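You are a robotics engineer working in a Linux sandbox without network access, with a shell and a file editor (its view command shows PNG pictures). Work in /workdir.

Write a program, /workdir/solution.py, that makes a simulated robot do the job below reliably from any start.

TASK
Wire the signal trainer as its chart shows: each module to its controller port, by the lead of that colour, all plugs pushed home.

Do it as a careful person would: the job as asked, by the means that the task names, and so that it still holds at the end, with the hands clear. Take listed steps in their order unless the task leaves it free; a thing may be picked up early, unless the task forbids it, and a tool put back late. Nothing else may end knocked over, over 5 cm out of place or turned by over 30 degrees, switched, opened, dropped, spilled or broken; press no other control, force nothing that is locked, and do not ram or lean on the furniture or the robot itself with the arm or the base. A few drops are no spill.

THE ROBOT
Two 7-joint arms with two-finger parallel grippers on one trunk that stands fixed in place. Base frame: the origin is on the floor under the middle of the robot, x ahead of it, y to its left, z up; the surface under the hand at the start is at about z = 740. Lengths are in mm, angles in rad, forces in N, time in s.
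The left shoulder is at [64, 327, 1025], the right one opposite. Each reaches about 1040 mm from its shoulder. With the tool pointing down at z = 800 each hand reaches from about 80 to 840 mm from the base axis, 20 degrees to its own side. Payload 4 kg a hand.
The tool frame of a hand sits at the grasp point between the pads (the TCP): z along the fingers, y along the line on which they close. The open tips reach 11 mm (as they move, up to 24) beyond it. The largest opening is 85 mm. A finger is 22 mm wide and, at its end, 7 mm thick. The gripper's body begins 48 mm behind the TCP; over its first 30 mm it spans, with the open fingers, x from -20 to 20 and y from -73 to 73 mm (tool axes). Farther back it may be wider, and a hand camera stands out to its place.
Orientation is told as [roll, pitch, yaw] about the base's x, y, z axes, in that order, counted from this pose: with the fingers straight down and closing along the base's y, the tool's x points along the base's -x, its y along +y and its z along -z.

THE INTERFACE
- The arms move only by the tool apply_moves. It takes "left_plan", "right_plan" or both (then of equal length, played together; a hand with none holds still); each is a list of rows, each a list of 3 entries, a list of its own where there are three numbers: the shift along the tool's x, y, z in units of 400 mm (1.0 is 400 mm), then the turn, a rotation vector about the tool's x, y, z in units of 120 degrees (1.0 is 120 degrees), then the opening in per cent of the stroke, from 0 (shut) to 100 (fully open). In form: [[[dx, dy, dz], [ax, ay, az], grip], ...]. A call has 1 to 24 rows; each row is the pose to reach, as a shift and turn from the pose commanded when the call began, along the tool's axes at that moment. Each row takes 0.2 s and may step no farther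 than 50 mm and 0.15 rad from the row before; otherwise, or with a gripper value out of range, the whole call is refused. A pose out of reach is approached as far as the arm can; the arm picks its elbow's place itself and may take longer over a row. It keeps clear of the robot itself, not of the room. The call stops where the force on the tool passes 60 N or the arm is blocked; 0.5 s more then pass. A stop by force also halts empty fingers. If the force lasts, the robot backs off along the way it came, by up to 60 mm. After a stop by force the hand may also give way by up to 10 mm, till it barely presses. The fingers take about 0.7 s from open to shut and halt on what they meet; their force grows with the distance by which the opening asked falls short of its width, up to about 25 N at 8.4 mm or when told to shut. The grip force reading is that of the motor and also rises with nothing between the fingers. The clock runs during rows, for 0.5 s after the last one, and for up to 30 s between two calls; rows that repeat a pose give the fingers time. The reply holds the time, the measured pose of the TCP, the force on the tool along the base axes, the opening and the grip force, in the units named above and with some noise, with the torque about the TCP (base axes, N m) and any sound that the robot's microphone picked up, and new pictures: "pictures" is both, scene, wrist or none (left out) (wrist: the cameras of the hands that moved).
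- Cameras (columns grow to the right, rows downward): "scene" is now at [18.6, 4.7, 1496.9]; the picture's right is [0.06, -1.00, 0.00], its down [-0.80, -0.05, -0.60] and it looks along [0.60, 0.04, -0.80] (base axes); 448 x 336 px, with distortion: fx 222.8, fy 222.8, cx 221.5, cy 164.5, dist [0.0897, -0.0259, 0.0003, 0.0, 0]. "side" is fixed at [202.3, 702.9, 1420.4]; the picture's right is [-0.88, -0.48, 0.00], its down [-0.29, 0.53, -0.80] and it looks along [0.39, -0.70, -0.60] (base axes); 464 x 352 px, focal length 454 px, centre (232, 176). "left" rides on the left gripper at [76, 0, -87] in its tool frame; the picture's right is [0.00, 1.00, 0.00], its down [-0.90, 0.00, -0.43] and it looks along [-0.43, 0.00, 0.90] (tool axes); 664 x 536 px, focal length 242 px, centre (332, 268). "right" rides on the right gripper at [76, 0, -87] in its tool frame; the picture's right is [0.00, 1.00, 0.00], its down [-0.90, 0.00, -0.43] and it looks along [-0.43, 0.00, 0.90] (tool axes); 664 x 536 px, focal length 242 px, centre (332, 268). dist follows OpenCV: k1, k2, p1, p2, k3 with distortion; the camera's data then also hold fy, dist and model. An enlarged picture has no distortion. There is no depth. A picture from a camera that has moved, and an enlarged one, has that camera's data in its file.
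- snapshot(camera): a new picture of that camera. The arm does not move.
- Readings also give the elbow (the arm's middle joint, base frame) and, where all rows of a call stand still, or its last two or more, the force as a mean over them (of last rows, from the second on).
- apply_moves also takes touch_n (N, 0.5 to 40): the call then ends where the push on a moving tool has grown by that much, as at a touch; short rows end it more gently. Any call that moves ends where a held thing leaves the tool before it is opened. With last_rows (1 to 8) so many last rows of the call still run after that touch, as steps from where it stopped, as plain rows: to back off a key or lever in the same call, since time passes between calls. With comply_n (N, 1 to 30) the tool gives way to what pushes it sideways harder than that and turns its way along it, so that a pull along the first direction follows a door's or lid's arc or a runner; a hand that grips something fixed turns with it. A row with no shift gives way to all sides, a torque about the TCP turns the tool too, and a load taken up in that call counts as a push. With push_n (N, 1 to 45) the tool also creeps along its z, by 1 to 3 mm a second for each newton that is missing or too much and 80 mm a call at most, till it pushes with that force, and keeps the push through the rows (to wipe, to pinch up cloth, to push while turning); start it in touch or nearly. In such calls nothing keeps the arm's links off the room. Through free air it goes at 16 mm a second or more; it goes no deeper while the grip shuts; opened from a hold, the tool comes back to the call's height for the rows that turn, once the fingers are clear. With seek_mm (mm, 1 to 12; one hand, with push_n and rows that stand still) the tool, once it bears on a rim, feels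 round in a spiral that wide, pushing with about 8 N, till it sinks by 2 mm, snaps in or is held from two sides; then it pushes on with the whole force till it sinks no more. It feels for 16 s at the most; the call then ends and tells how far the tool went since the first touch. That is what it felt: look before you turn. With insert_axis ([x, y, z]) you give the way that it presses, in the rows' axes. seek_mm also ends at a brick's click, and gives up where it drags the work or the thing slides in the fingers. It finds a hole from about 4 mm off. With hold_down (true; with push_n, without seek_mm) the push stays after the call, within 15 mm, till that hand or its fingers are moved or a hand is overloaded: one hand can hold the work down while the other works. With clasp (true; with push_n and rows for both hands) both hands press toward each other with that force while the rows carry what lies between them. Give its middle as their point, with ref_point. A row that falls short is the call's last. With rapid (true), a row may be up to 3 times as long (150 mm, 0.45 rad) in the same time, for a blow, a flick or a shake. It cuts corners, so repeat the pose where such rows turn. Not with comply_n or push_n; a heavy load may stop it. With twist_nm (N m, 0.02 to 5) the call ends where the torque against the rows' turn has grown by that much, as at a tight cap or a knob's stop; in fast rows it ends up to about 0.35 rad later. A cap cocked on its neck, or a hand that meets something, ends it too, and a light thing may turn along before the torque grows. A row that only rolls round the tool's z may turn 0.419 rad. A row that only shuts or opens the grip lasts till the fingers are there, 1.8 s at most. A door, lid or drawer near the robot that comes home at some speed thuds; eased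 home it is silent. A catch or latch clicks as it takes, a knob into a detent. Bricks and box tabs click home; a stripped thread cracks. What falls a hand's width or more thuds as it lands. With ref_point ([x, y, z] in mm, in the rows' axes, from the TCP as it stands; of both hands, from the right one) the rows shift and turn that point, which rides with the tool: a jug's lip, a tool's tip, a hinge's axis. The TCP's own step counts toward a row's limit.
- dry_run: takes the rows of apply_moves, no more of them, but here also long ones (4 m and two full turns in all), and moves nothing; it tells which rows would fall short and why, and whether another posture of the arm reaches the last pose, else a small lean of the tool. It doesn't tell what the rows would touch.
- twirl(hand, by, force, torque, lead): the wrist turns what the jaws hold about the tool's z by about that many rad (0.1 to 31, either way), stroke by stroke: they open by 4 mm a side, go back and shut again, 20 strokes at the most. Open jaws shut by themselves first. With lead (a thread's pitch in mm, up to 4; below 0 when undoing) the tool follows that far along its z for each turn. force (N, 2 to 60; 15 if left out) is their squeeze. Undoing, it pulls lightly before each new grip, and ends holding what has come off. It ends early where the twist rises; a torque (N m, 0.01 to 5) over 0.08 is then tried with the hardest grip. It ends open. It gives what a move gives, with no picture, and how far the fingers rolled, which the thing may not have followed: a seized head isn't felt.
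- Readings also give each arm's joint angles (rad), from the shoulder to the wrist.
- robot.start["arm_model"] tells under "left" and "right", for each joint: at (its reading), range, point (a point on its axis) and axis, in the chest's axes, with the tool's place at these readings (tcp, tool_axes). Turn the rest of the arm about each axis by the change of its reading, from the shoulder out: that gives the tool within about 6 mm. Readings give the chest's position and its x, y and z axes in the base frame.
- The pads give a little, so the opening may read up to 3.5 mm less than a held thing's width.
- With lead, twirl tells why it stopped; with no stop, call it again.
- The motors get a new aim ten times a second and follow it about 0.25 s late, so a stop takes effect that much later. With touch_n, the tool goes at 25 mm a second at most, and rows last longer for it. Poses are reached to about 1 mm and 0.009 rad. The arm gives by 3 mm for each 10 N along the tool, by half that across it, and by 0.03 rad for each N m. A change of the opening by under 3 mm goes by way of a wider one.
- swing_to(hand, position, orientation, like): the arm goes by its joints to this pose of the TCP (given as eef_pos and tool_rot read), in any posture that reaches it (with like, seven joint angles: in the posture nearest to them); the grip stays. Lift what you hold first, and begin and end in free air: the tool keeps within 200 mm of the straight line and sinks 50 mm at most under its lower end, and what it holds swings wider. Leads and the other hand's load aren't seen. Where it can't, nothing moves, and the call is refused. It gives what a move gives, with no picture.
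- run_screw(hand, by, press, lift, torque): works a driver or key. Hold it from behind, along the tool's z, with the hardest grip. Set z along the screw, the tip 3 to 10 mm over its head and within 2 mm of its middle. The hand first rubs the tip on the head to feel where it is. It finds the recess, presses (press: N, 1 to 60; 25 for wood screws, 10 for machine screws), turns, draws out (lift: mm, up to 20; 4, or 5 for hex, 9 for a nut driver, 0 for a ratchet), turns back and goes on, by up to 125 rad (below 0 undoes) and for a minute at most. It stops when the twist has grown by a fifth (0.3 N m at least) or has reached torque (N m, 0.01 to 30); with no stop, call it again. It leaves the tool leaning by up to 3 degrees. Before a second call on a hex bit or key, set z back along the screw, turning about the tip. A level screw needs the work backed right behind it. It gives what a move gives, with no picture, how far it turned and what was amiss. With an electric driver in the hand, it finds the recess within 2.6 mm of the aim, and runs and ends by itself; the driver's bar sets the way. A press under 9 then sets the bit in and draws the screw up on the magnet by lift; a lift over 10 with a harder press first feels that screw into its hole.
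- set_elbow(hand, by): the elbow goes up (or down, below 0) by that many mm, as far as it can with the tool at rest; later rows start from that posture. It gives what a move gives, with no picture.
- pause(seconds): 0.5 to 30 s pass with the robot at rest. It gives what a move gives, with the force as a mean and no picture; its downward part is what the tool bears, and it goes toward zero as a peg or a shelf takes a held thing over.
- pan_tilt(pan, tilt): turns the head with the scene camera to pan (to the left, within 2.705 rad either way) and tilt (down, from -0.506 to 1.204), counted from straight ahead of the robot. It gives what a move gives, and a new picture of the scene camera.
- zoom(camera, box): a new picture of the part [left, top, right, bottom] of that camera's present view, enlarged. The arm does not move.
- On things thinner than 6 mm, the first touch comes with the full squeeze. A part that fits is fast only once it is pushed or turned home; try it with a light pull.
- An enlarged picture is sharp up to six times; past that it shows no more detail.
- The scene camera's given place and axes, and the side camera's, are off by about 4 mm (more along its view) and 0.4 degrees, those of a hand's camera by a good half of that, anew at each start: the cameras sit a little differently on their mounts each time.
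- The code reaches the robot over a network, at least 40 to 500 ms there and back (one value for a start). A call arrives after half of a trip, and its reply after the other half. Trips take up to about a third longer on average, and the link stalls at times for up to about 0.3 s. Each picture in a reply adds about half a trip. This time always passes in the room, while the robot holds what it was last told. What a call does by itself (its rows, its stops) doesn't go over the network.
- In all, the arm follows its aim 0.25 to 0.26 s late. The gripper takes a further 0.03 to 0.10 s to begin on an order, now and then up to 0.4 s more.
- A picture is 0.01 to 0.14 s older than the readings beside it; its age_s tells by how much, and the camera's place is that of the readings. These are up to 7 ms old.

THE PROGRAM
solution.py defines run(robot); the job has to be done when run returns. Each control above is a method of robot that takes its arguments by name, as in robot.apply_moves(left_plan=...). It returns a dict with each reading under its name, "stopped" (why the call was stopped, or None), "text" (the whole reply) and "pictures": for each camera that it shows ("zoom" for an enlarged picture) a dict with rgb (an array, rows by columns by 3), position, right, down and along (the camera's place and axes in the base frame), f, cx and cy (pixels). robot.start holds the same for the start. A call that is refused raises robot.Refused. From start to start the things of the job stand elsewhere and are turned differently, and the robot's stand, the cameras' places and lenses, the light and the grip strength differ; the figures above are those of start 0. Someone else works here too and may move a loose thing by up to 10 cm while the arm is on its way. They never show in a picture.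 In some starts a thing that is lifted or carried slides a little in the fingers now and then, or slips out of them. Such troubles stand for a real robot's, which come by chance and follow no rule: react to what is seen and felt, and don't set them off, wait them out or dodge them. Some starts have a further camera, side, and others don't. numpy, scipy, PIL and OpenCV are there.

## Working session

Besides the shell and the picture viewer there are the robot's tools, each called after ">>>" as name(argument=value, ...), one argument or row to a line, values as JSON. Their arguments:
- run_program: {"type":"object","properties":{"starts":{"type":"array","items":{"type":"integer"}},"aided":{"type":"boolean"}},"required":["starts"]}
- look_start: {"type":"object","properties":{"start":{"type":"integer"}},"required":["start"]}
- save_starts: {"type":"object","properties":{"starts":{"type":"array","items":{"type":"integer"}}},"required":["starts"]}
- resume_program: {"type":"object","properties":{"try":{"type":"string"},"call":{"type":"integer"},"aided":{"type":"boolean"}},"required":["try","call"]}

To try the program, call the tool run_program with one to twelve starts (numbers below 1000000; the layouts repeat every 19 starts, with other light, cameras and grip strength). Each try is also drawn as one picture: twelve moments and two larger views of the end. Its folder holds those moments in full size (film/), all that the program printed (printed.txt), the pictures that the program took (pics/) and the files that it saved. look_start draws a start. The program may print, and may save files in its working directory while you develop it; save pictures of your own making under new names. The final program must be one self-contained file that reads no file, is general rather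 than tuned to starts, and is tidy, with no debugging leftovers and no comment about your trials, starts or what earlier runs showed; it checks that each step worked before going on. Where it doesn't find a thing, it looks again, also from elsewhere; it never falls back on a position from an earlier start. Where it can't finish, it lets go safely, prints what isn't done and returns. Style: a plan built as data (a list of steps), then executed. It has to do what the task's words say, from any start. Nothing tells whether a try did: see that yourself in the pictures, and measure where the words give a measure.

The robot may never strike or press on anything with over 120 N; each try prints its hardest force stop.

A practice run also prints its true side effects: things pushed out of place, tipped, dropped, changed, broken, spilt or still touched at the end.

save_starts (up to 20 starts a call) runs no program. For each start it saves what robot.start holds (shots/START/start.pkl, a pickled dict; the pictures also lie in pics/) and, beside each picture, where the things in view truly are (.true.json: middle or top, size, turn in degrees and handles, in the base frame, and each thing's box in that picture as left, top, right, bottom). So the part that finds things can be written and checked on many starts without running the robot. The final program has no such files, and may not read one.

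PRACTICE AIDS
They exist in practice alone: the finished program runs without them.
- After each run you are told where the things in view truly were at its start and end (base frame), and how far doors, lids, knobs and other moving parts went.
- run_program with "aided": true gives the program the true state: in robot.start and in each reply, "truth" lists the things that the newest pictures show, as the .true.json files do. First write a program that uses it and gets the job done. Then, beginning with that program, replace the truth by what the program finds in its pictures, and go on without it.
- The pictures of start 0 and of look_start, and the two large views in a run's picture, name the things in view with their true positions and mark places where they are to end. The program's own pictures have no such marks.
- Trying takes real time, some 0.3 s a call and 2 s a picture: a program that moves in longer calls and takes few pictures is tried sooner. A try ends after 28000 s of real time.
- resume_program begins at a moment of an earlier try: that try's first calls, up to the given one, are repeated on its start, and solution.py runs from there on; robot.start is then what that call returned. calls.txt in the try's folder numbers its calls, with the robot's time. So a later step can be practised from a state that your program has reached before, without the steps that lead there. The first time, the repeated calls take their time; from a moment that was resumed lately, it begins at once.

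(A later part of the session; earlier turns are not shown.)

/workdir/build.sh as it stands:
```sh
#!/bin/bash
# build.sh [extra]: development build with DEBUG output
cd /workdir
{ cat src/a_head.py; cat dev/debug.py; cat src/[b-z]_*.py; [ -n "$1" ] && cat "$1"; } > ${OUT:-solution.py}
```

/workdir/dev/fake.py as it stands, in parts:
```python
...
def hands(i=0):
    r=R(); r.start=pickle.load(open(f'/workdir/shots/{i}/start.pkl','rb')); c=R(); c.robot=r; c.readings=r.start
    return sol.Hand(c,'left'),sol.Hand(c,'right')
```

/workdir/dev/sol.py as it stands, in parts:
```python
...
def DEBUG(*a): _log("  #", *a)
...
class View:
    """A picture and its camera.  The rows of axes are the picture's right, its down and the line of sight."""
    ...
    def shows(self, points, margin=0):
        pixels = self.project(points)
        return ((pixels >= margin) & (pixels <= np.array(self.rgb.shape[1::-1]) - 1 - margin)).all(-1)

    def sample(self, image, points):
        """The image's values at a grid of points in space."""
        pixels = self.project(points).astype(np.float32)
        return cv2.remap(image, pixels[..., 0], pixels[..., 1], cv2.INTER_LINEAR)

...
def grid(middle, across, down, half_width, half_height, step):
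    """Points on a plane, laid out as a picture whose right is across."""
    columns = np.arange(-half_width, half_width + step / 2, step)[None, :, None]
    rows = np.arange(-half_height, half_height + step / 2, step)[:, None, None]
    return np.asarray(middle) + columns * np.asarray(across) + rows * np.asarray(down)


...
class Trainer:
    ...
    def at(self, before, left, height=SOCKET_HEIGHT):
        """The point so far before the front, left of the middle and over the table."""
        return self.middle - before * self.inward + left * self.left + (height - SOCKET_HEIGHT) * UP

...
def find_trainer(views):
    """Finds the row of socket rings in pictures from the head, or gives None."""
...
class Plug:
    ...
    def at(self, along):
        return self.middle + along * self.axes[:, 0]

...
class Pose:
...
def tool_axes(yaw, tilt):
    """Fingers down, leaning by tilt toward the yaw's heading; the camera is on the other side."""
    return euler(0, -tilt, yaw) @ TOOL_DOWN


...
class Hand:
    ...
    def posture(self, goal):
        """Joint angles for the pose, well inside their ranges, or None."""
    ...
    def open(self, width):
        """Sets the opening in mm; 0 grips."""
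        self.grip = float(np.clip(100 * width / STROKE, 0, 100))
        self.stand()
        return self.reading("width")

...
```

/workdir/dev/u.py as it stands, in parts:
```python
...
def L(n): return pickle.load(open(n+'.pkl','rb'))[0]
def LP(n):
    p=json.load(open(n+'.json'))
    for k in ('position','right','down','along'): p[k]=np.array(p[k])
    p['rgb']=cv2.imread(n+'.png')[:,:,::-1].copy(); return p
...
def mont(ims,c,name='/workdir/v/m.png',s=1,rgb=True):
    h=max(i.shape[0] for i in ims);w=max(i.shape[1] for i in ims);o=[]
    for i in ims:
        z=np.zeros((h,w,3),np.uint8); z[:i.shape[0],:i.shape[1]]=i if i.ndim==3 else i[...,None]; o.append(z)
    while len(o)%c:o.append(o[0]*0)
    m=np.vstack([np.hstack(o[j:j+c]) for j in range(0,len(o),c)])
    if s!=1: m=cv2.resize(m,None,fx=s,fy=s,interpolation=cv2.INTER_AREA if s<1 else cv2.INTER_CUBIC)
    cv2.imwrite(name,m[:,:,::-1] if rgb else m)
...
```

```bash
cd /workdir && cat src/e_cell.py && cat dev/debug.py && cat dev/u.py && cat dev/fake.py && nproc && ls runs
```

```text
# ---------------------------------------------------------------- the work

@dataclass
class Step:
    """Put a plug of that colour into the socket with that label; its other plug belongs in mate."""
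    colour: str
    socket: str
    mate: str


class Cell:
    """The robot at the trainer, and what it knows."""

    def __init__(self, robot):
        self.robot = robot
        self.readings = robot.start
        self.sounds = []
        self.hands = [Hand(self, name) for name in SIDES]
        self.trainer = self.head = None
        self.head_mount = np.zeros(6)
        self.seated = {}

    def call(self, control, **arguments):
        """Runs a control that moves, and keeps its readings and sounds."""
        try:
            self.readings = getattr(self.robot, control)(**arguments)
        except self.robot.Refused as refusal:
            raise Trouble(f"refused: {refusal}") from None
        self.sounds += [line for line in self.readings["text"].splitlines() if line.startswith("heard")]
        DEBUG3(self, control, arguments)
        return self.readings

    def heard(self, sound):
        return any(sound in line for line in self.sounds)

    def park(self, but=None):
        for hand in self.hands:
            if hand is not but:
                hand.park()

    # ------------------------------------------------------------ looking

    def head_view(self, point, half_width):
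        return View(enlarge(self.robot, "scene", self.head, point, half_width), self.head_mount)

    def find_trainer_and_chart(self):
        """Looks with the head, in several directions if need be.  Gives the chart's rows."""
        self.park()
        for pan, tilt, far, width in ((0, 0.75, 570, 330), (0.25, 0.85, 480, 280), (-0.25, 0.65, 700, 280)):
            self.head = View(self.call("pan_tilt", pan=pan, tilt=tilt)["pictures"]["scene"])
            tiles = [self.head_view([far, left, TABLE_Z + SOCKET_HEIGHT], width) for left in (-300, 50, 400)]
            trainer = find_trainer(tiles)
            if trainer is None:
                continue
            trainer.labels = read_labels(trainer, [self.head_view(trainer.at(0, left), 230) for left in (-140, 140)])
            chart = read_chart(self.head_view(trainer.at(-170, 0, 270), width))
            if trainer.labels and chart:
                self.trainer = trainer
                return chart
        raise Trouble("the trainer and its chart were not made out")

    def measure_trainer(self):
        """Looks at the sockets with both hands from several sides, to place them and the cameras exactly."""
        views, tools = {name: [] for name in SIDES}, {}
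        for distance in (230, 280):
            for hand in self.hands:
                self.park(but=hand)
                for left, yaw, tilt in ((120, 0.0, 0.6), (60, 0.7, 0.45), (0, 0.0, 0.3), (60, -0.45, 0.55), (-60, 0.0, 0.7)):
                    axes = tool_axes(self.trainer.yaw + hand.side * yaw, tilt)
                    offset = axes @ (np.array([76, 0, -87]) + distance * unit([-0.25, 0, 0.97]))
                    goal = Pose(self.trainer.at(0, hand.side * left) - offset, axes)
                    if self.trainer.clearance(goal.place(hand_points(STROKE))) > 25 and hand.posture(goal) is not None:
                        hand.swing(goal)
                        self.call("pause", seconds=0.5)
                        views[hand.name].append(hand.look())
                        tools[views[hand.name][-1]] = hand.pose
            fit = calibrate(self.trainer, views)
            if fit:
                rough, (self.trainer, mounts) = self.trainer, fit
                self.head_mount[:3] = self.head.axes @ (self.trainer.middle - rough.middle)
                for hand in self.hands:
                    hand.mount = mounts[hand.name]
                    hand.learn_camera([(tools[view], view) for view in views[hand.name]])
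                return
        raise Trouble("the hand cameras did not find the sockets")

    def survey(self):
        """Looks at the table before the trainer.  Gives the loose plugs by colour."""
        self.park()
        trainer = self.trainer
        self.overview = [self.head_view(trainer.at(150, left, 0), 290) for left in (-220, 220)]
        points = grid(trainer.at(170, 0, BODY_RADIUS), [1, 0, 0], [0, 1, 0], 230, 520, 1.0)
        allowed = trainer.local(points)[..., 0] > 0
        loose = {}
        for colour in COLOURS:
            loose[colour] = spot_plugs(self.overview, colour, points, allowed)[:2 - list(self.seated.values()).count(colour)]
        DEBUG("survey", {c: [(*trainer.local(p.middle)[:2].round().tolist(), round(np.degrees(p.yaw))) for p in v] for c, v in loose.items() if v})
        return loose

    def look_closely(self, hand, point, axes):
        """Three enlarged pictures of the point from above, from different sides."""
        self.park(but=hand)
        ahead, aside = heading(bearing(axes[:, 1]) - np.pi / 2), axes[:, 1]
        for height in range(125, 260, 15):
            goals = [Pose(point + height * UP + forward * ahead + left * aside, axes)
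                     for forward, left in ((-15, 42), (-15, -42), (30, 0))]
            if all(self.trainer.clearance(goal.place(hand_points(STROKE))) > 15 for goal in goals):
                break
        hand.grip = 100.0
        hand.swing(goals[0].shifted(50 * UP))
        views = []
        for goal in goals:
            hand.go(goal, rest=1)
            views.append(hand.look(point, 75))
        return views

    # ------------------------------------------------------------ handling

    def grasp_pose(self, plug, tilt):
        """Where the tool takes the plug: a little behind its middle, the fingertips just over the table."""
        axes = tool_axes(plug.yaw, tilt + np.clip(plug.pitch, -0.35, 0.35))
        pose = Pose(plug.at(-4.0) - 15.0 * axes[:, 2], axes)
        lowest = pose.place([[x, 0, FINGER_REACH] for x in (-FINGER_HALF, FINGER_HALF)])[:, 2].min()
        return pose.shifted(-axes[:, 2] * max(0.0, self.trainer.table + 1.0 - lowest) / -axes[2, 2])

    def socket_pose(self, held, label):
        """Where the tool is when the pin of a plug held like that (tool frame) is at the socket's mouth."""
        pin = held.axes[:, 0]
        axes = tool_axes(self.trainer.yaw, np.clip(np.arctan2(pin[2], -pin[0]), -0.05, 0.6))
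        return Pose(self.trainer.socket(label) - axes @ held.at(PIN_TIP), axes)

    def choose_hand(self, plug, label):
        """A hand and a tilt with which the plug can be both taken and plugged in, or None."""
        near_first = sorted(self.hands, key=lambda h: -h.side * (plug.middle[1] + self.trainer.socket(label)[1] + 200 * wrap(plug.yaw)))
        for tilt, hand in itertools.product((0.2, 0.1, 0.35, 0.02), near_first):
            grasp = self.grasp_pose(plug, tilt)
            mouth = self.socket_pose(in_tool(plug, grasp), label)
            goals = (grasp, mouth.shifted(15 * self.trainer.inward), mouth.shifted(50 * (UP - self.trainer.inward)))
            if (self.trainer.clearance(grasp.place(hand_points(24))) > 3
                    and all(hand.posture(goal) is not None for goal in goals)):
                return hand, tilt
        return None

    def take(self, hand, plug, grasp, opening=24.0):
        """Grips the plug and lifts it.  Gives its pose in the tool frame."""
        back = -grasp.axes[:, 2]
        hand.grip = 100 * opening / STROKE
        hand.reach(grasp.shifted(50 * back), 30)
        hand.reach(grasp.shifted(18 * back), 15, rest=1)
        hand.settle(grasp.shifted(18 * back))
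        stopped = hand.go(grasp, 2.0, touch_n=4)
        if stopped:
            DEBUG("touched", stopped, hand.pose.position - grasp.position)
            if (hand.pose.position - grasp.position) @ back > 4.5:
                raise Trouble("something lies under the fingers")
            hand.go(hand.pose.shifted(1.0 * back), 2.0)
        held = in_tool(plug, hand.pose)
        width = hand.open(0)
        DEBUG("gripped", width, held.middle, hand.pose.position - grasp.position, hand.force)
        if not 11 < width < 14.5:
            raise Trouble(f"the fingers closed to {width} mm")
        pin = held.axes[:, 0] * [1, 0, 1]
        return Plug(plug.colour, held.middle * [1, 0, 1], np.array([unit(pin), [0, 1, 0], np.cross(unit(pin), [0, 1, 0])]).T)

    def check_held(self, hand, held):
        """Looks at the plug in the fingers and gives its pose in the tool frame anew."""
        tool = hand.pose
        guess = Plug(held.colour, tool.place(held.middle), tool.axes @ held.axes)
        view = hand.look(guess.middle, 32)
        plug, share = fit_plug([view], guess, [0.7, 0.3, 0.7, 0.02, 0.03, 0.01])
        seen = in_tool(plug, tool)
        DEBUG("held", held.middle, seen.middle, "tip shift", seen.at(PIN_TIP) - held.at(PIN_TIP), round(share, 2))
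        TRUTH(self, plug, guess)
        return held

    def push_home(self, hand, mouth):
        inward = self.trainer.inward

        def depth():
            return (hand.pose.position - mouth.position) @ inward

        hand.settle(mouth.shifted(-4 * inward), 0.4)
        DEBUG("aim", hand.pose.position - mouth.position)
        self.sounds.clear()
        stopped = hand.go(mouth.shifted(6 * inward), 0.8, touch_n=8)
        DEBUG("entered", bool(stopped), hand.pose.position - mouth.position, hand.force)
        if depth() < 2.5:
            hand.stand(3, push_n=15, seek_mm=6, insert_axis=(hand.pose.axes.T @ inward).tolist())
            DEBUG("sought", hand.pose.position - mouth.position, hand.force, self.sounds)
        if depth() < 3:
            raise Trouble("the pin did not find the socket")
        for _ in range(8):
            push = -hand.force @ inward
            if push > 15:
                break
            hand.go(hand.pose.shifted(inward * np.clip(14.5 - depth() + (17 - push) / 7, 0.5, 6)), 1.0, rest=2)
            DEBUG("pushed", hand.pose.position - mouth.position, hand.force, self.sounds)
        if not self.heard("snap"):
            raise Trouble("the plug did not snap in")
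        home = depth()
        for wanted in (4.0, 0.0):
            for _ in range(4):
                excess = hand.force - wanted * inward
                if abs(excess @ inward) < 1.3:
                    break
                hand.go(hand.pose.shifted(excess / 8), 1.0, rest=2)
                DEBUG("eased", hand.pose.position - mouth.position, hand.force, self.sounds)
        if self.heard("pop") or depth() < home - 3:
            raise Trouble("the plug does not hold")

    def let_go(self, hand):
        hand.open(26)
        tool = hand.pose
        hand.go(tool.shifted(-30 * tool.axes[:, 2]), 10)
        hand.go(tool.shifted(-30 * tool.axes[:, 2] + 110 * UP - 30 * self.trainer.inward), 30)

    def plug_in(self, step):
        trainer = self.trainer
        loose = self.survey()[step.colour]
        if not loose:
            raise Trouble(f"no loose {step.colour} plug is to be seen")
        way = np.sign(trainer.offset(step.socket) - trainer.offset(step.mate))
        guess = max(loose, key=lambda plug: way * trainer.local(plug.middle)[1])
        choice = self.choose_hand(guess, step.socket)
        if choice is None:
            raise Trouble("no hand can do it")
        hand, tilt = choice
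        DEBUG("chosen", hand.name, tilt)
        views = self.look_closely(hand, guess.middle, tool_axes(guess.yaw, tilt))
        plug = measure_plug(views, guess, trainer.table)
        if plug is None:
            raise Trouble("the plug was not made out")
        TRUTH(self, plug)
        try:
            held = self.take(hand, plug, self.grasp_pose(plug, tilt))
            mouth = self.socket_pose(held, step.socket)
            hand.reach(hand.pose.shifted(60 * UP), 10)
            hand.reach(mouth.shifted(45 * UP - 50 * trainer.inward), 15)
            hand.reach(mouth.shifted(-12 * trainer.inward), 10, rest=1)
            held = self.check_held(hand, held)
            self.push_home(hand, self.socket_pose(held, step.socket))
            self.seated[step.socket] = step.colour
        finally:
            self.let_go(hand)


def in_tool(plug, tool):
    return Plug(plug.colour, tool.local(plug.middle), tool.axes.T @ plug.axes)


def build_plan(chart, trainer, loose):
    plan = []
    for colour in ORDER:
        module, _, port = next(row for row in chart if row[1] == colour)
        ends = sorted((module, port), key=trainer.offset)
        if np.mean([trainer.local(p.middle)[1] for p in loose[colour]]) < np.mean([trainer.offset(e) for e in ends]):
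            ends.reverse()
        plan += [Step(colour, *ends), Step(colour, *ends[::-1])]
    return plan


ORDER = ["red", "yellow", "green", "blue"]


def run(robot):
    cell = Cell(robot)
    chart = cell.find_trainer_and_chart()
    cell.measure_trainer()
    for step in build_plan(chart, cell.trainer, cell.survey()):
        for attempt in range(2):
            DEBUG("=====", step, cell.readings["time_s"])
            try:
                cell.plug_in(step)
                break
            except Trouble as trouble:
                print("trouble:", trouble)
    cell.survey()
    print(cell.seated)
np.set_printoptions(suppress=True, precision=2, linewidth=200)
_LOG = []
def _log(*a):
    with open("log.txt", "a") as f:
        print(*a, file=f)
def DEBUG(*a): _log("  #", *a)
def DEBUG2(*a): _log("    ##", *a)
def DEBUG3(cell, control, arguments):
    r = cell.readings
    extra = [l[:150] for l in r["text"].splitlines() if not l.startswith(("left_", "right_", "chest", "head pan", "time", "right j", "left j"))]
    if extra: _log("    ###", r["time_s"], control, extra)
def TRUTH(cell, plug, guess=None):
    if "truth" not in cell.robot.start: return
    t = cell.robot.snapshot(camera="scene")["truth"]
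    t = [x for x in (t["things"] if isinstance(t, dict) else t) if x["name"] == plug.colour + " plug"]
    if t:
        x = min(t, key=lambda x: np.linalg.norm(x["centre"] - plug.middle))
        _log("  # truth err", plug.at(1) - x["centre"], None if guess is None else guess.at(1) - x["centre"], "yaw", round(np.degrees(plug.yaw) - x.get("yaw", 0) - 90, 1), "tilt", x.get("tilt"), round(np.degrees(plug.pitch), 1))


import pickle,cv2,numpy as np,json,glob,os
def L(n): return pickle.load(open(n+'.pkl','rb'))[0]
def LP(n):
    p=json.load(open(n+'.json'))
    for k in ('position','right','down','along'): p[k]=np.array(p[k])
    p['rgb']=cv2.imread(n+'.png')[:,:,::-1].copy(); return p
def ray(p,u,v):
    d=p['along']+p['right']*(u-p['cx'])/p['f']+p['down']*(v-p['cy'])/p['f']; return d/np.linalg.norm(d)
def proj(p,X):
    d=np.asarray(X,float)-p['position']; z=d@p['along']
    return np.stack([p['cx']+p['f']*(d@p['right'])/z,p['cy']+p['f']*(d@p['down'])/z],-1)
def tri(obs):
    A=np.zeros((3,3));b=np.zeros(3)
    for p,u,v in obs:
        d=ray(p,u,v);M=np.eye(3)-np.outer(d,d);A+=M;b+=M@p['position']
    X=np.linalg.solve(A,b); return X,[np.round(proj(p,X)-[u,v],1) for p,u,v in obs]
def onz(p,u,v,z):
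    d=ray(p,u,v); return p['position']+d*(z-p['position'][2])/d[2]
def ortho(p,o,a,b,na,nb,res):
    g=np.asarray(o,float)+np.arange(na)[None,:,None]*res*np.asarray(a,float)+np.arange(nb)[:,None,None]*res*np.asarray(b,float)
    uv=proj(p,g).astype(np.float32); return cv2.remap(p['rgb'],uv[...,0],uv[...,1],cv2.INTER_CUBIC)
def mont(ims,c,name='/workdir/v/m.png',s=1,rgb=True):
    h=max(i.shape[0] for i in ims);w=max(i.shape[1] for i in ims);o=[]
    for i in ims:
        z=np.zeros((h,w,3),np.uint8); z[:i.shape[0],:i.shape[1]]=i if i.ndim==3 else i[...,None]; o.append(z)
    while len(o)%c:o.append(o[0]*0)
    m=np.vstack([np.hstack(o[j:j+c]) for j in range(0,len(o),c)])
    if s!=1: m=cv2.resize(m,None,fx=s,fy=s,interpolation=cv2.INTER_AREA if s<1 else cv2.INTER_CUBIC)
    cv2.imwrite(name,m[:,:,::-1] if rgb else m)
def overlay(sol,view,plug,half=None):
    im=view.rgb.copy(); h,w=im.shape[:2]
    px=sol.outline(view,plug.colour).astype(int); im[px[:,1],px[:,0]]=[255,255,255]
    yy,xx=np.mgrid[:h,:w]; d=sol.outside_by(view,plug,np.stack([xx.ravel(),yy.ravel()],1).astype(float)).reshape(h,w)
    for c in cv2.findContours((d<0).astype(np.uint8),cv2.RETR_LIST,cv2.CHAIN_APPROX_NONE)[0]: im[c[:,0,1],c[:,0,0]]=[0,255,255]
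    cv2.circle(im,tuple(view.project(plug.at(sol.PIN_TIP)).round().astype(int).tolist()),2,(255,0,255),-1)
    if half:
        u,v=view.project(plug.middle).astype(int); im=im[max(0,v-half):v+half,max(0,u-half):u+half]
    return im
import pickle,sol,numpy as np
class R: pass
def hands(i=0):
    r=R(); r.start=pickle.load(open(f'/workdir/shots/{i}/start.pkl','rb')); c=R(); c.robot=r; c.readings=r.start
    return sol.Hand(c,'left'),sol.Hand(c,'right')
2
002_start0
003_start0
004_start0
005_start0
006_start17
007_start1
007_start11
007_start12
007_start13
007_start15
007_start16
007_start2
007_start3
007_start5
007_start8
008_start0
```

```bash
cd /workdir && head -c 7000 runs/008_start0/log.txt; ls runs/008_start0 runs/008_start0/pics | head -80; cat dev/t2.py
```

```text
  # rings 17 0.92
  # read [0.86 0.89 0.91 0.91 0.93 0.93 0.89 0.91] 0.21
  # read [0.86 0.86 0.83 0.83] 0.66
  # read [0.91 0.89 0.89 0.89] 0.27
  # calibrated 58 0.24 (Trainer(middle=array([650.02,  71.29, 785.1 ]), yaw=np.float64(-0.0008156386308336796), offsets=array([-269.73, -179.97,  -84.06,  -32.1 ,   31.94,   83.97,  180.04,  270.18]), labels=['VALVE', 'LAMP', 'OUT B', 'OUT A', 'IN B', 'IN A', 'SENSOR', 'BUTTON']), {'left': array([ 1.25, -0.25, -4.25, -0.  ,  0.  ,  0.  ]), 'right': array([ 1.05,  0.6 , -0.22,  0.  ,  0.  ,  0.  ])})
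  # eye left [ 78.49   0.82 -89.37] [0.18 0.19 0.16] [-0.43 -0.    0.9 ]
  # eye right [ 74.84   3.58 -88.11] [0.45 0.15 0.34] [-0.43 -0.    0.9 ]
    ## spot red 0.99 [571.  42.] -6
    ## spot red 0.98 [559. -47.] -6
    ## spot yellow 0.99 [ 559. -223.] 6
    ## spot yellow 0.98 [ 546. -134.] 6
    ## spot green 0.99 [537.  79.] 12
    ## spot green 0.99 [594.  -1.] 12
    ## spot blue 0.97 [513. 252.] 12
    ## spot blue 0.96 [527. 163.] 12
  # survey {'red': [(79.0, -29.0, -6), (91.0, -118.0, -6)], 'yellow': [(91.0, -294.0, 6), (104.0, -205.0, 6)], 'green': [(113.0, 8.0, 12), (56.0, -72.0, 12)], 'blue': [(137.0, 181.0, 12), (123.0, 92.0, 12)]}
  # ===== Step(colour='red', socket='LAMP', mate='OUT B') 78.7
    ## spot red 0.99 [571.  42.] -6
    ## spot red 0.98 [560. -48.] -6
    ## spot yellow 0.99 [ 559. -223.] 6
    ## spot yellow 0.99 [ 546. -134.] 6
    ## spot green 0.99 [537.  79.] 12
    ## spot green 0.99 [594.  -1.] 12
    ## spot blue 0.97 [513. 252.] 12
    ## spot blue 0.96 [527. 163.] 12
  # survey {'red': [(79.0, -29.0, -6), (90.0, -119.0, -6)], 'yellow': [(91.0, -294.0, 6), (104.0, -205.0, 6)], 'green': [(113.0, 8.0, 12), (56.0, -72.0, 12)], 'blue': [(137.0, 181.0, 12), (123.0, 92.0, 12)]}
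  # chosen right 0.2
    ## spot red 0.99 [559. -48.] -6
    ## spot red 0.99 [560. -48.] -6
    ## spot red 0.99 [559. -48.] -6
  # measured [555.98 -46.96 746.85] [89.8 -2.8 -6.4] [0.9, 0.9, 0.8]
  # truth err [-1.03  0.93  0.9 ] None yaw -0.4 tilt 90 2.8
  # gripped 12.5 [-3.25  0.36 22.95] [ 0.27 -0.47  1.23] [-0.05  0.16  0.12]
  # held [-3.25  0.   22.95] [-7.74  0.68 29.02] tip shift [-4.9   0.6   3.35] 0.82
  # truth err [ 3.06  1.12 -5.7 ] [-1.16  0.49  0.48] yaw -0.5 tilt 73 -8.2
  # aim [-3.8  -0.34  0.18]
    ### 121.9 apply_moves ["stopped in row 12 (right hand): the force on the tool changed by as much as was asked; the commanded pose now lies on the row's line, as far along as "]
  # entered True [-0.1  -0.54  0.18] [-0.7  0.1  0.2]
    ### 127.8 apply_moves ['the right tool went since the first touch: [6.8, -0.7, 4.2]', 'stopped in row 3 (right hand): it sank and bears again, or is held from two sides; the commanded pose is now the measured one']
  # sought [ 7.3  -1.34  4.38] [-9.11 -1.05  2.31] []
  # pushed [ 7.8  -1.14  4.78] [-11.54  -2.42   3.65] []
  # pushed [ 8.6  -0.74  5.18] [-21.33  -4.27   7.37] []
  # ===== Step(colour='red', socket='LAMP', mate='OUT B') 137.3
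    ## spot red 0.99 [ 628. -109.] 0
    ## spot red 0.99 [572.  45.] 36
    ## spot yellow 0.99 [ 559. -223.] 6
    ## spot yellow 0.98 [ 546. -134.] 6
    ## spot green 1.01 [597.   5.] 60
    ## spot green 0.98 [536.  71.] 60
    ## spot green 0.55 [583. -19.] -120
    ## spot blue 0.97 [513. 252.] 12
    ## spot blue 0.97 [527. 163.] 12
  # survey {'red': [(22.0, -180.0, 0), (78.0, -26.0, 36)], 'yellow': [(91.0, -294.0, 6), (104.0, -205.0, 6)], 'green': [(53.0, -66.0, 60), (114.0, 0.0, 60)], 'blue': [(137.0, 181.0, 12), (123.0, 92.0, 12)]}
  # chosen right 0.2
    ## spot red 0.99 [ 626. -109.] 0
    ## spot red 0.99 [ 626. -107.] 6
    ## spot red 0.98 [ 625. -107.] 6
  # measured [ 622.21 -107.47  747.93] [ 1.  -3.   4.1] [0.88, 0.88, 0.73]
  # truth err [-0.79  0.61 -0.02] None yaw 0.1 tilt 90 3.0
  # gripped 12.8 [-3.65 -0.11 20.24] [ 0.23  0.01 -0.38] [ 0.2   0.01 -0.04]
  # held [-3.65 -0.   20.24] [-7.99  0.53 28.64] tip shift [-4.82  0.57  4.98] 0.75
  # truth err [ 3.27  0.13 -7.33] [-0.68 -0.34  1.15] yaw 0.1 tilt 72 -7.1
  # aim [-3.7   0.36  0.03]
    ### 180.9 apply_moves ["stopped in row 13 (right hand): the force on the tool changed by as much as was asked; the commanded pose now lies on the row's line, as far along as "]
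  # entered True [ 1.4  -0.74  1.43] [-0.9 -0.6 -0.1]
    ### 185.1 apply_moves ['the right tool went since the first touch: [6.2, 0.4, 3.9]', 'stopped in row 3 (right hand): it sank and bears again, or is held from two sides; the commanded pose is now the measured one']
  # sought [ 8.   -0.24  5.13] [-9.7  -0.56  2.69] []
  # pushed [ 8.5  -0.14  5.53] [-12.69  -1.87   5.01] []
  # pushed [ 9.1  -0.04  5.83] [-22.27  -3.91   7.64] []
  # ===== Step(colour='red', socket='OUT B', mate='LAMP') 195.1
    ## spot red 0.99 [ 629. -108.] 0
    ## spot red 0.99 [571.  46.] 36
    ## spot yellow 0.99 [ 559. -223.] 6
    ## spot yellow 0.98 [ 545. -134.] 6
    ## spot green 1.01 [597.   5.] 60
    ## spot green 0.99 [536.  71.] 60
    ## spot blue 0.97 [513. 252.] 12
    ## spot blue 0.97 [527. 163.] 12
  # survey {'red': [(21.0, -179.0, 0), (79.0, -25.0, 36)], 'yellow': [(91.0, -294.0, 6), (105.0, -205.0, 6)], 'green': [(53.0, -66.0, 60), (114.0, 0.0, 60)], 'blue': [(137.0, 181.0, 12), (123.0, 92.0, 12)]}
  # chosen left 0.2
    ## spot red 0.99 [571.  46.] 36
    ## spot red 0.99 [570.  49.] 42
    ## spot red 0.99 [569.  47.] 42
  # measured [566.28  44.85 748.64] [90.6 -3.4 40.2] [0.81, 0.81, 0.72]
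  # truth err [-0.96  0.49  0.7 ] None yaw 0.2 tilt 90 3.4
  # gripped 13.3 [-2.74 -0.66 21.1 ] [0.05 0.63 1.19] [ 0.24 -0.11  0.2 ]
  # held [-2.74 -0.   21.1 ] [-8.48  0.74 30.8 ] tip shift [-6.28  0.8   5.37] 0.84
  # truth err [ 5.25  0.5  -7.54] [-0.06 -0.26  2.24] yaw 0.1 tilt 73 -5.1
  # aim [-4.14  0.45  0.27]
    ### 240.8 apply_moves ["stopped in row 13 (left hand): the force on the tool changed by as much as was asked; the commanded pose now lies on the row's line, as far along as t"]
  # entered True [ 0.16 -0.95 -0.83] [-2.1  0.5 -0.1]
    ### 255.4 apply_moves ['the left tool went since the first touch: [7.4, -1.0, 6.6]', 'stopped in row 3 (left hand): it sank and bears again, or is held from two sides; the commanded pose is now the measured one']
  # sought [ 8.26 -2.05  5.97] [-8.16 -0.05  1.13] []
  # pushed [ 8.56 -2.25  6.27] [-12.22   3.26   3.31] []
  # pushed [ 9.06 -2.25  6.47] [-19.55   3.84   4.1 ] []
    ### 263.1 apply_moves ['left hand out of reach, approached as far as the arm can: row 1 (row 1: joint 4 at its end (1 is at the shoulder); short by 5.0 mm and 0.0 rad)']
    ### 267.4 apply_moves ['left hand out of reach, approached as far as the arm can: row 4 (row 4: joint 4 at its end (1 is at the shoulder); short by 19.0 mm and 0.017 rad)']
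  # ===== Step(colour='red', socket='OUT B', mate='LAMP') 267.4
    ## spot red 0.98 [ 628. -109.] -6
    ## spot red 0.96 [621. -13.] 0
    ## spot yellow 0.99 [ 559. -223.] 6
    ## spot yellow 0.98 [ 546. -134.] 6
    ## spot green 0.99 [535. runs/008_start0:
calls.txt
film
film.png
log.txt
pics
printed.txt
solution.py

runs/008_start0/pics:
000_left.json
000_left.png
000_right.json
000_right.png
000_scene.json
000_scene.png
000_side.json
000_side.png
004_scene.json
004_scene.png
005_zoom.json
005_zoom.png
006_zoom.json
006_zoom.png
007_zoom.json
007_zoom.png
008_zoom.json
008_zoom.png
009_zoom.json
009_zoom.png
010_zoom.json
010_zoom.png
015_left.json
015_left.png
019_left.json
019_left.png
022_left.json
022_left.png
026_left.json
026_left.png
032_right.json
032_right.png
036_right.json
036_right.png
039_right.json
039_right.png
043_right.json
043_right.png
046_zoom.json
046_zoom.png
047_zoom.json
047_zoom.png
048_zoom.json
048_zoom.png
049_zoom.json
049_zoom.png
053_zoom.json
053_zoom.png
055_zoom.json
055_zoom.png
057_zoom.json
057_zoom.png
058_scene.json
058_scene.png
072_zoom.json
072_zoom.png
074_scene.json
074_scene.png
090_zoom.json
090_zoom.png
091_zoom.json
091_zoom.png
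095_zoom.json
095_zoom.png
097_zoom.json
097_zoom.png
099_zoom.json
099_zoom.png
100_scene.json
100_scene.png
from u import *
import sol as S,re
from scipy.optimize import least_squares
D='runs/008_start0/pics/'
T=S.Trainer(np.array([650.,71,785]),0.,np.array([-270,-180,-84,-32,32,84,180,270.]))
M=pickle.load(open('dev/M8.pkl','rb'))
np.set_printoptions(precision=2)
# dims
names=sorted(glob.glob(D+'*_zoom.json')); Z=[(int(os.path.basename(n)[:3]),json.load(open(n))) for n in names]
log=open('runs/008_start0/log.txt').read()
trip=[];i=0
while i<len(Z)-2:
    if all(880<Z[i+k][1]['position'][2]<1100 for k in range(3)) and Z[i+2][0]-Z[i][0]==4: trip.append([Z[i+k][0] for k in range(3)]); i+=3
    else: i+=1
ev=re.findall(r"Step\(colour='(\w+)'(?:(?!=====).)*?chosen (\w+)(?:(?!=====).)*?measured \[([^\]]*)\] \[([^\]]*)\]",log,re.S)
print(len(trip),len(ev))
data=[]
for t,(c,h,m,e) in zip(trip,ev):
    m=np.array(m.split(),float);e=np.radians(np.array(e.split(),float))
    if m[2]>749: continue
    vs=[S.View(LP(D+f'{n:03d}_zoom'),M[h]) for n in t]; p=S.Plug(c,m,S.euler(*e))
    ol=[S.outline(v,c) for v in vs]; ol=[o[(np.abs(S.outside_by(v,p,o))<2)&~S.on_cable(v,p,o)][::2] for v,o in zip(vs,ol)]
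    data.append((vs,p,ol))
data=data[:8]
def f(x):
    S.BODY_HALF,S.BODY_RADIUS,S.BODY_ROUNDING,S.BOOT_END,a,b,S.CABLE_RADIUS=x[:7]; S.BOOT_RADII=(a,b)
    return np.concatenate([S.outside_by(v,p.moved(x[7+6*i:13+6*i]*[1,1,1,.05,.05,.05]),o) for i,(vs,p,ol) in enumerate(data) for v,o in zip(vs,ol)])
r=least_squares(f,np.r_[13,6.5,1.3,-25,4.4,2.7,1.8,np.zeros(6*len(data))],loss='soft_l1',f_scale=.2,diff_step=None,max_nfev=20)
print(r.x[:7],np.median(np.abs(r.fun)))
for i,(vs,p,ol) in enumerate(data):
    q=p.moved(r.x[7+6*i:13+6*i]*[1,1,1,.05,.05,.05]); print(q.colour,q.middle,np.degrees(q.pitch).round(1))

ims=[]
for i in (0,3,4,5):
    vs,p,ol=data[i]; q=p.moved(r.x[7+6*i:13+6*i]*[1,1,1,.05,.05,.05])
    ims.append(cv2.resize(overlay(S,vs[0],q,110)[:,30:-30],None,fx=2.5,fy=2.5,interpolation=cv2.INTER_NEAREST))
mont(ims,4)
```

View /workdir/start0/pics/000_scene.png

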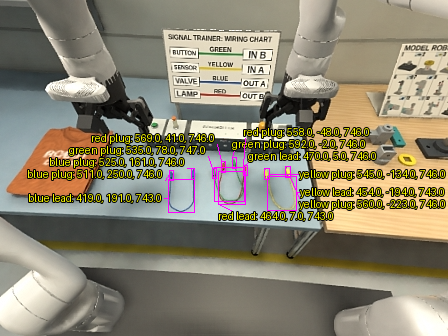

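```bash
cd /workdir && sed -i 's/^BODY_HALF, BODY_RADIUS, BODY_ROUNDING = .*/BODY_HALF, BODY_RADIUS, BODY_ROUNDING = 14.0, 6.35, 1.9/; s/^PIN_TIP, BOOT_END = .*/PIN_TIP, BOOT_END = 28.0, -24.5/; s/^BOOT_RADII, CABLE_RADIUS = .*/BOOT_RADII = (4.65, 2.55)/' src/a_head.py && sed -i 's/plug.at(1)/plug.at(2)/; s/guess.at(1)/guess.at(2)/' dev/debug.py && OUT=dev/sol.py ./build.sh && cat > dev/t3.py <<'E'
from u import *
D='runs/008_start0/pics/'
names=sorted(glob.glob(D+'*_zoom.json'))
ims=[]
for n in names:
    j=json.load(open(n))
    if j['position'][2]<915 and j['f']>700:
        print(n,np.round(j['position']),j['f']); ims.append(LP(n[:-5])['rgb'])
print(ims[0].shape)
mont(ims[:6],3,s=0.8)
E
./py dev/t3.py
```

```text
python3.13: can't open file '/workdir/dev/t3.py': [Errno 2] No such file or directory
```

View /workdir/v/m.png

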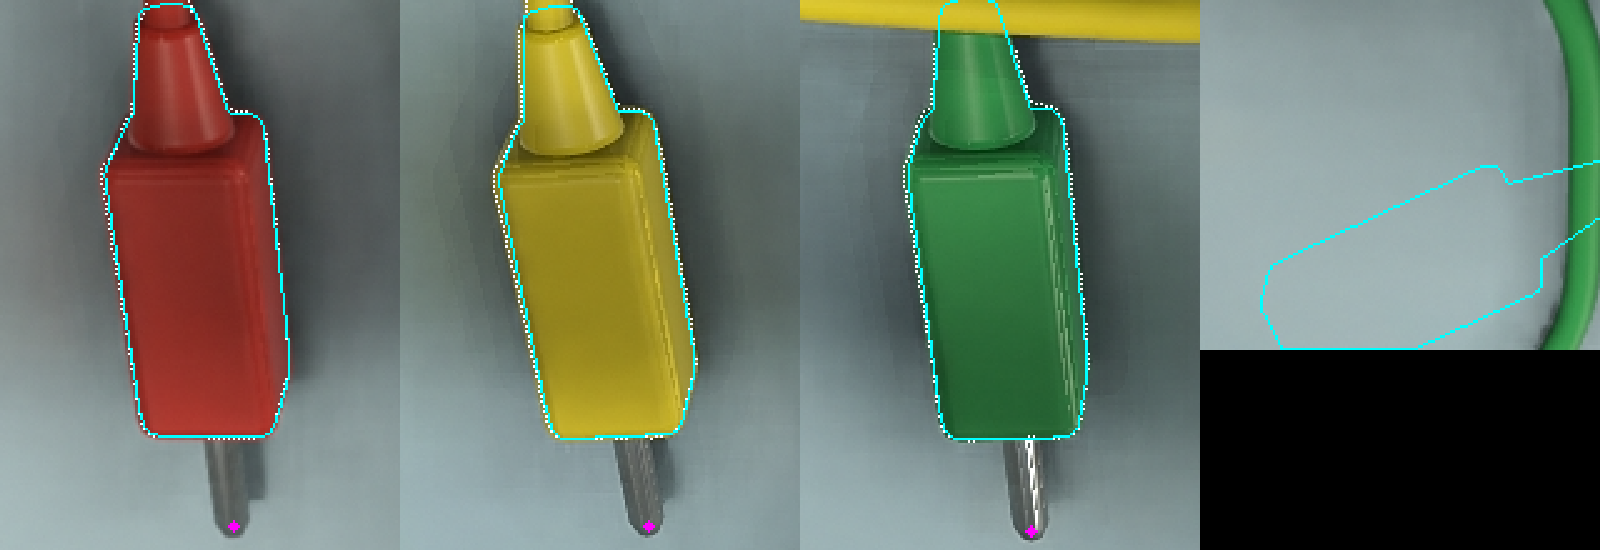

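```bash
cd /workdir && cat > build.sh <<'E'
#!/bin/bash
# build.sh [extra]: development build with DEBUG output
cd /workdir
{ cat src/a_head.py; cat dev/debug.py; cat src/[b-z]_*.py; if [ -n "$1" ]; then cat "$1"; fi; } > ${OUT:-solution.py}
E
OUT=dev/sol.py ./build.sh; cat > dev/t3.py <<'E'
from u import *
D='runs/008_start0/pics/'
names=sorted(glob.glob(D+'*_zoom.json'))
ims=[]
for n in names:
    j=json.load(open(n))
    if j['position'][2]<915 and j['f']>700:
        print(n,np.round(j['position']),j['f']); ims.append(LP(n[:-5])['rgb'])
print(ims[0].shape)
mont(ims[:6],3,s=0.8)
E
./py dev/t3.py
```

```text
runs/008_start0/pics/072_zoom.json [ 538. -106.  906.] 1378.8
runs/008_start0/pics/110_zoom.json [ 538. -105.  904.] 1364.3
runs/008_start0/pics/147_zoom.json [538. -12. 902.] 1393.6
runs/008_start0/pics/208_zoom.json [539. 251. 901.] 1408.4
runs/008_start0/pics/247_zoom.json [538. 342. 900.] 1378.8
runs/008_start0/pics/290_zoom.json [ 537. -197.  908.] 1393.6
(536, 664, 3)
```

View /workdir/v/m.png

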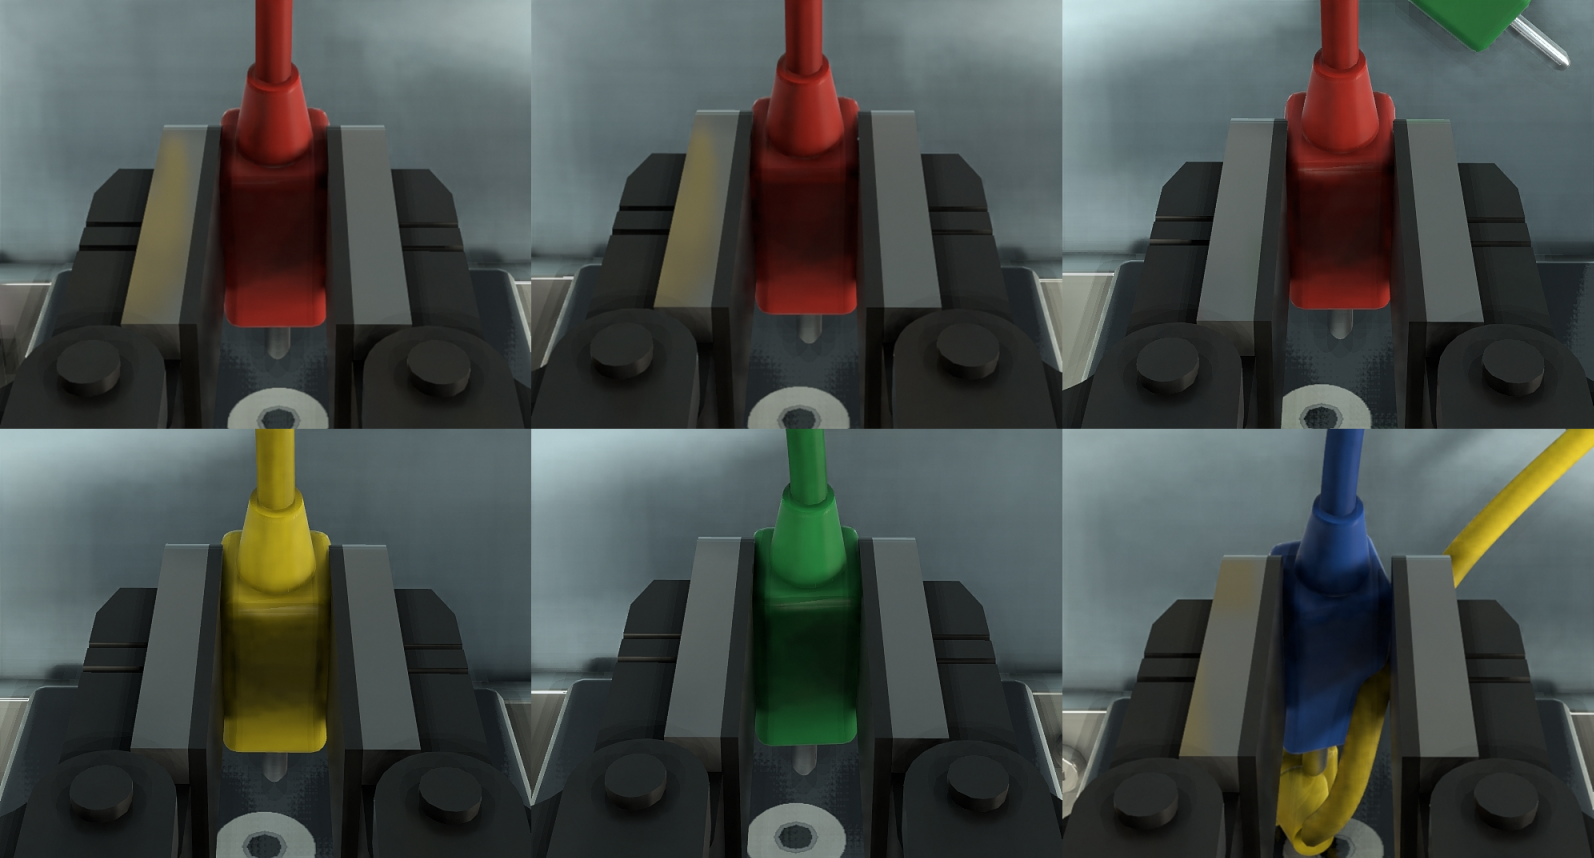

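```bash
cd /workdir && cat > dev/t4.py <<'E'
from u import *
import sol as S
ims=[]
for d in sorted(glob.glob('runs/00[67]_start*')):
    vs=[S.View(L(d+'/'+n)) for n in ('s0','s1','s2')]
    T=S.find_trainer(vs)
    g=S.grid(T.at(130,0,3),-T.left,-T.inward,380,190,1.45)
    im=np.zeros(g.shape[:2]+(3,),np.uint8)
    for v in vs:
        m=v.shows(g,2); im[m]=v.sample(v.rgb,g)[m]
    cv2.putText(im,d[9:]+' %d %d'%(T.middle[0],T.middle[1]),(5,255),0,0.6,(255,255,255),2)
    ims.append(im)
mont(ims,3)
E
./py dev/t4.py
```

```text
(no output)
```

View /workdir/v/m.png

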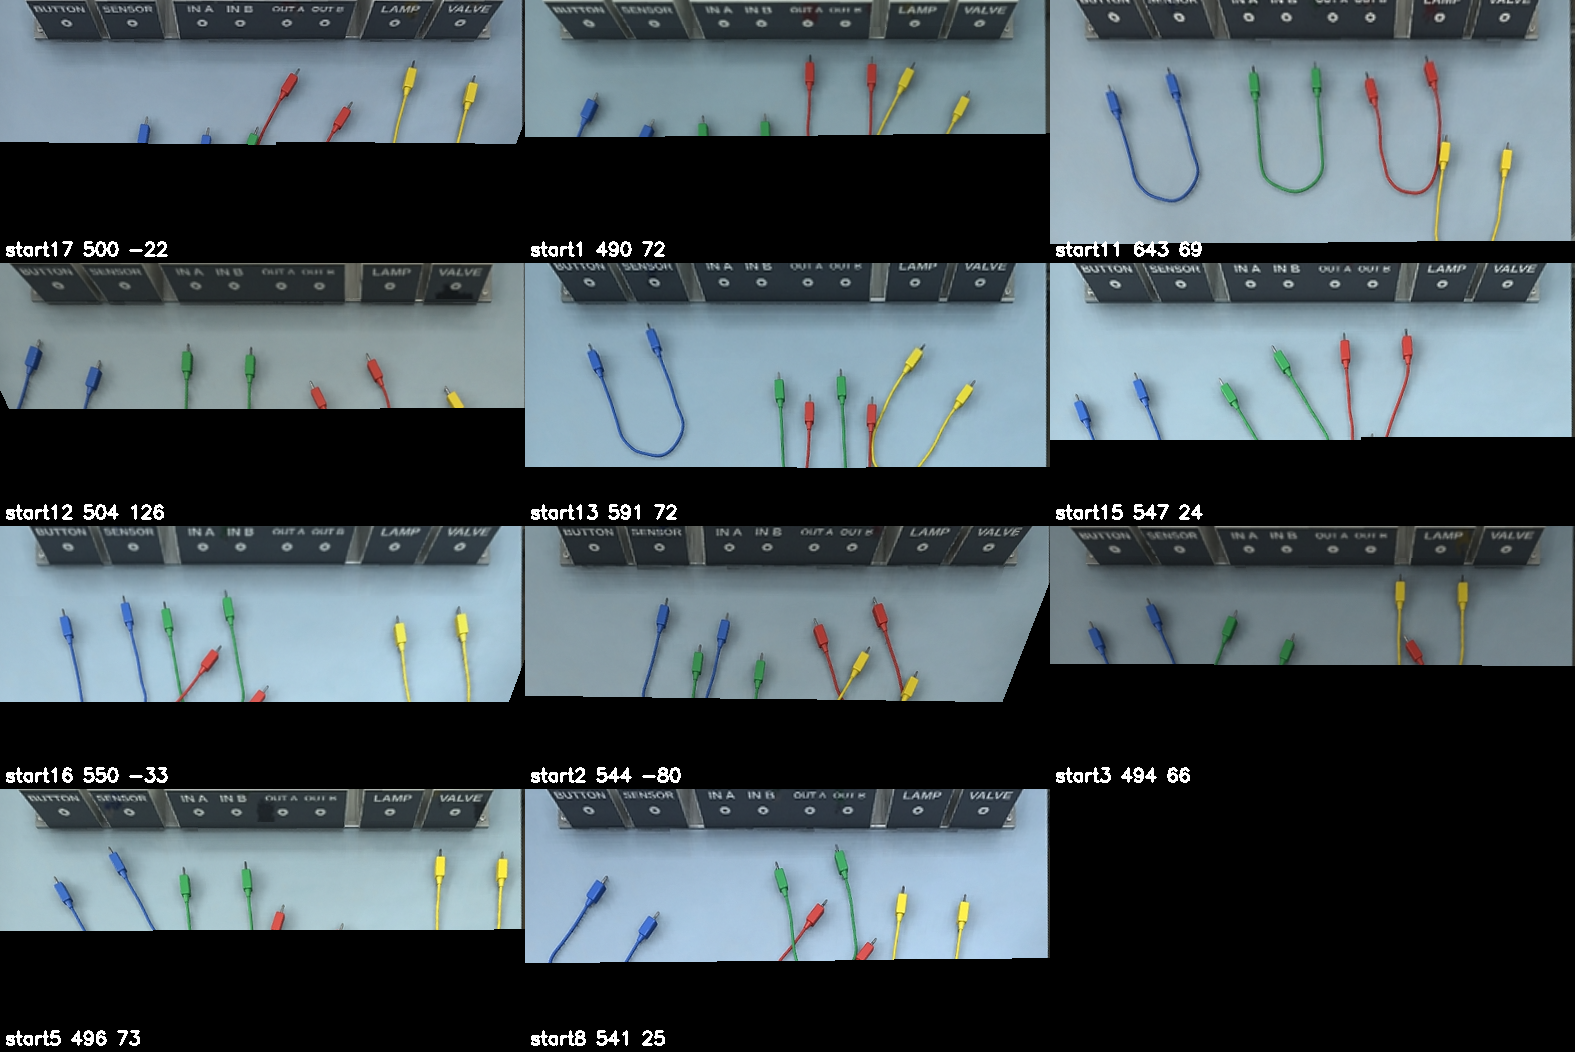

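```bash
cd /workdir && cat > dev/t5.py <<'E'
from fake import *
import sol as S
l,r=hands(0)
for z,yaw,tilt in ((1180,0,0.2),(1180,0,0),(1180,0,0.5),(1000,0,0.2),(830,0,0.2),(765,1.57,0.1),(765,2.4,0.1),(765,3.1,0.1),(765,-0.8,0.1)):
    print('left z',z,'yaw',yaw,'tilt',tilt,' y from +500 to -400 by 50')
    for x in (620,540,460,380,300,240):
        print('  ',x,''.join('#' if l.posture(S.Pose(np.array([x,y,z],float),S.tool_axes(yaw,tilt))) is not None else '.' for y in range(500,-401,-50)))
E
./py dev/t5.py | pr -3 -t -w 190 -l 21; cat > dev/t6.py <<'E'
from u import *
ims=[]
for i in range(19):
    p=LP(glob.glob(f'shots/{i}/pics/*scene.png')[0][:-4]); im=p['rgb'][120:290,110:340]
    im=cv2.resize(im,None,fx=1.38,fy=1.38,interpolation=cv2.INTER_CUBIC); cv2.putText(im,str(i),(3,20),0,.7,(255,255,0),2); ims.append(im)
mont(ims,5)
E
./py dev/t6.py
```

```text
left z 1180 yaw 0 tilt 0.2  y from +500 to -400 by 50	       left z 1000 yaw 0 tilt 0.2  y from +500 to -400 by 50	      left z 765 yaw 2.4 tilt 0.1  y from +500 to -400 by 50
   620 .########..........				       	  620 #############......				      	 620 ############.......
   540 ###########........				       	  540 ##############.....				      	 540 ##############.....
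   460 #############......				       	  460 ################...				      	 460 ###############....
   380 ......########.....				       	  380 ################...				      	 380 ################...
   300 ........#######....				       	  300 .......##########..				      	 300 ##...############..
   240 .........######....				       	  240 ........#########..				      	 240 .......##########..
left z 1180 yaw 0 tilt 0  y from +500 to -400 by 50	       left z 830 yaw 0 tilt 0.2  y from +500 to -400 by 50	      left z 765 yaw 3.1 tilt 0.1  y from +500 to -400 by 50
   620 ...................				       	  620 ##############.....				      	 620 ############.......
   540 ..#######..........				       	  540 ################...				      	 540 ##############.....
   460 .##########........				       	  460 #################..				      	 460 ################...
   380 ############.......				       	  380 #################..				      	 380 #################..
   300 .......######......				       	  300 .......###########.				      	 300 #################..
   240 ........######.....				       	  240 ........##########.				      	 240 #......###########.
left z 1180 yaw 0 tilt 0.5  y from +500 to -400 by 50	       left z 765 yaw 1.57 tilt 0.1  y from +500 to -400 by 50	      left z 765 yaw -0.8 tilt 0.1  y from +500 to -400 by 50
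   620 ############.......				       	  620 #############......				      	 620 ......########.....
   540 ##############.....				       	  540 ##############.....				      	 540 ....############...
   460 ......#########....				       	  460 ###############....				      	 460 ..###############..
   380 ........#######....				       	  380 ################...				      	 380 ..################.
   300 .........#######...				       	  300 #.....###########..				      	 300 .......###########.
   240 .........#######...				       	  240 .......##########..				      	 240 .........##########
```

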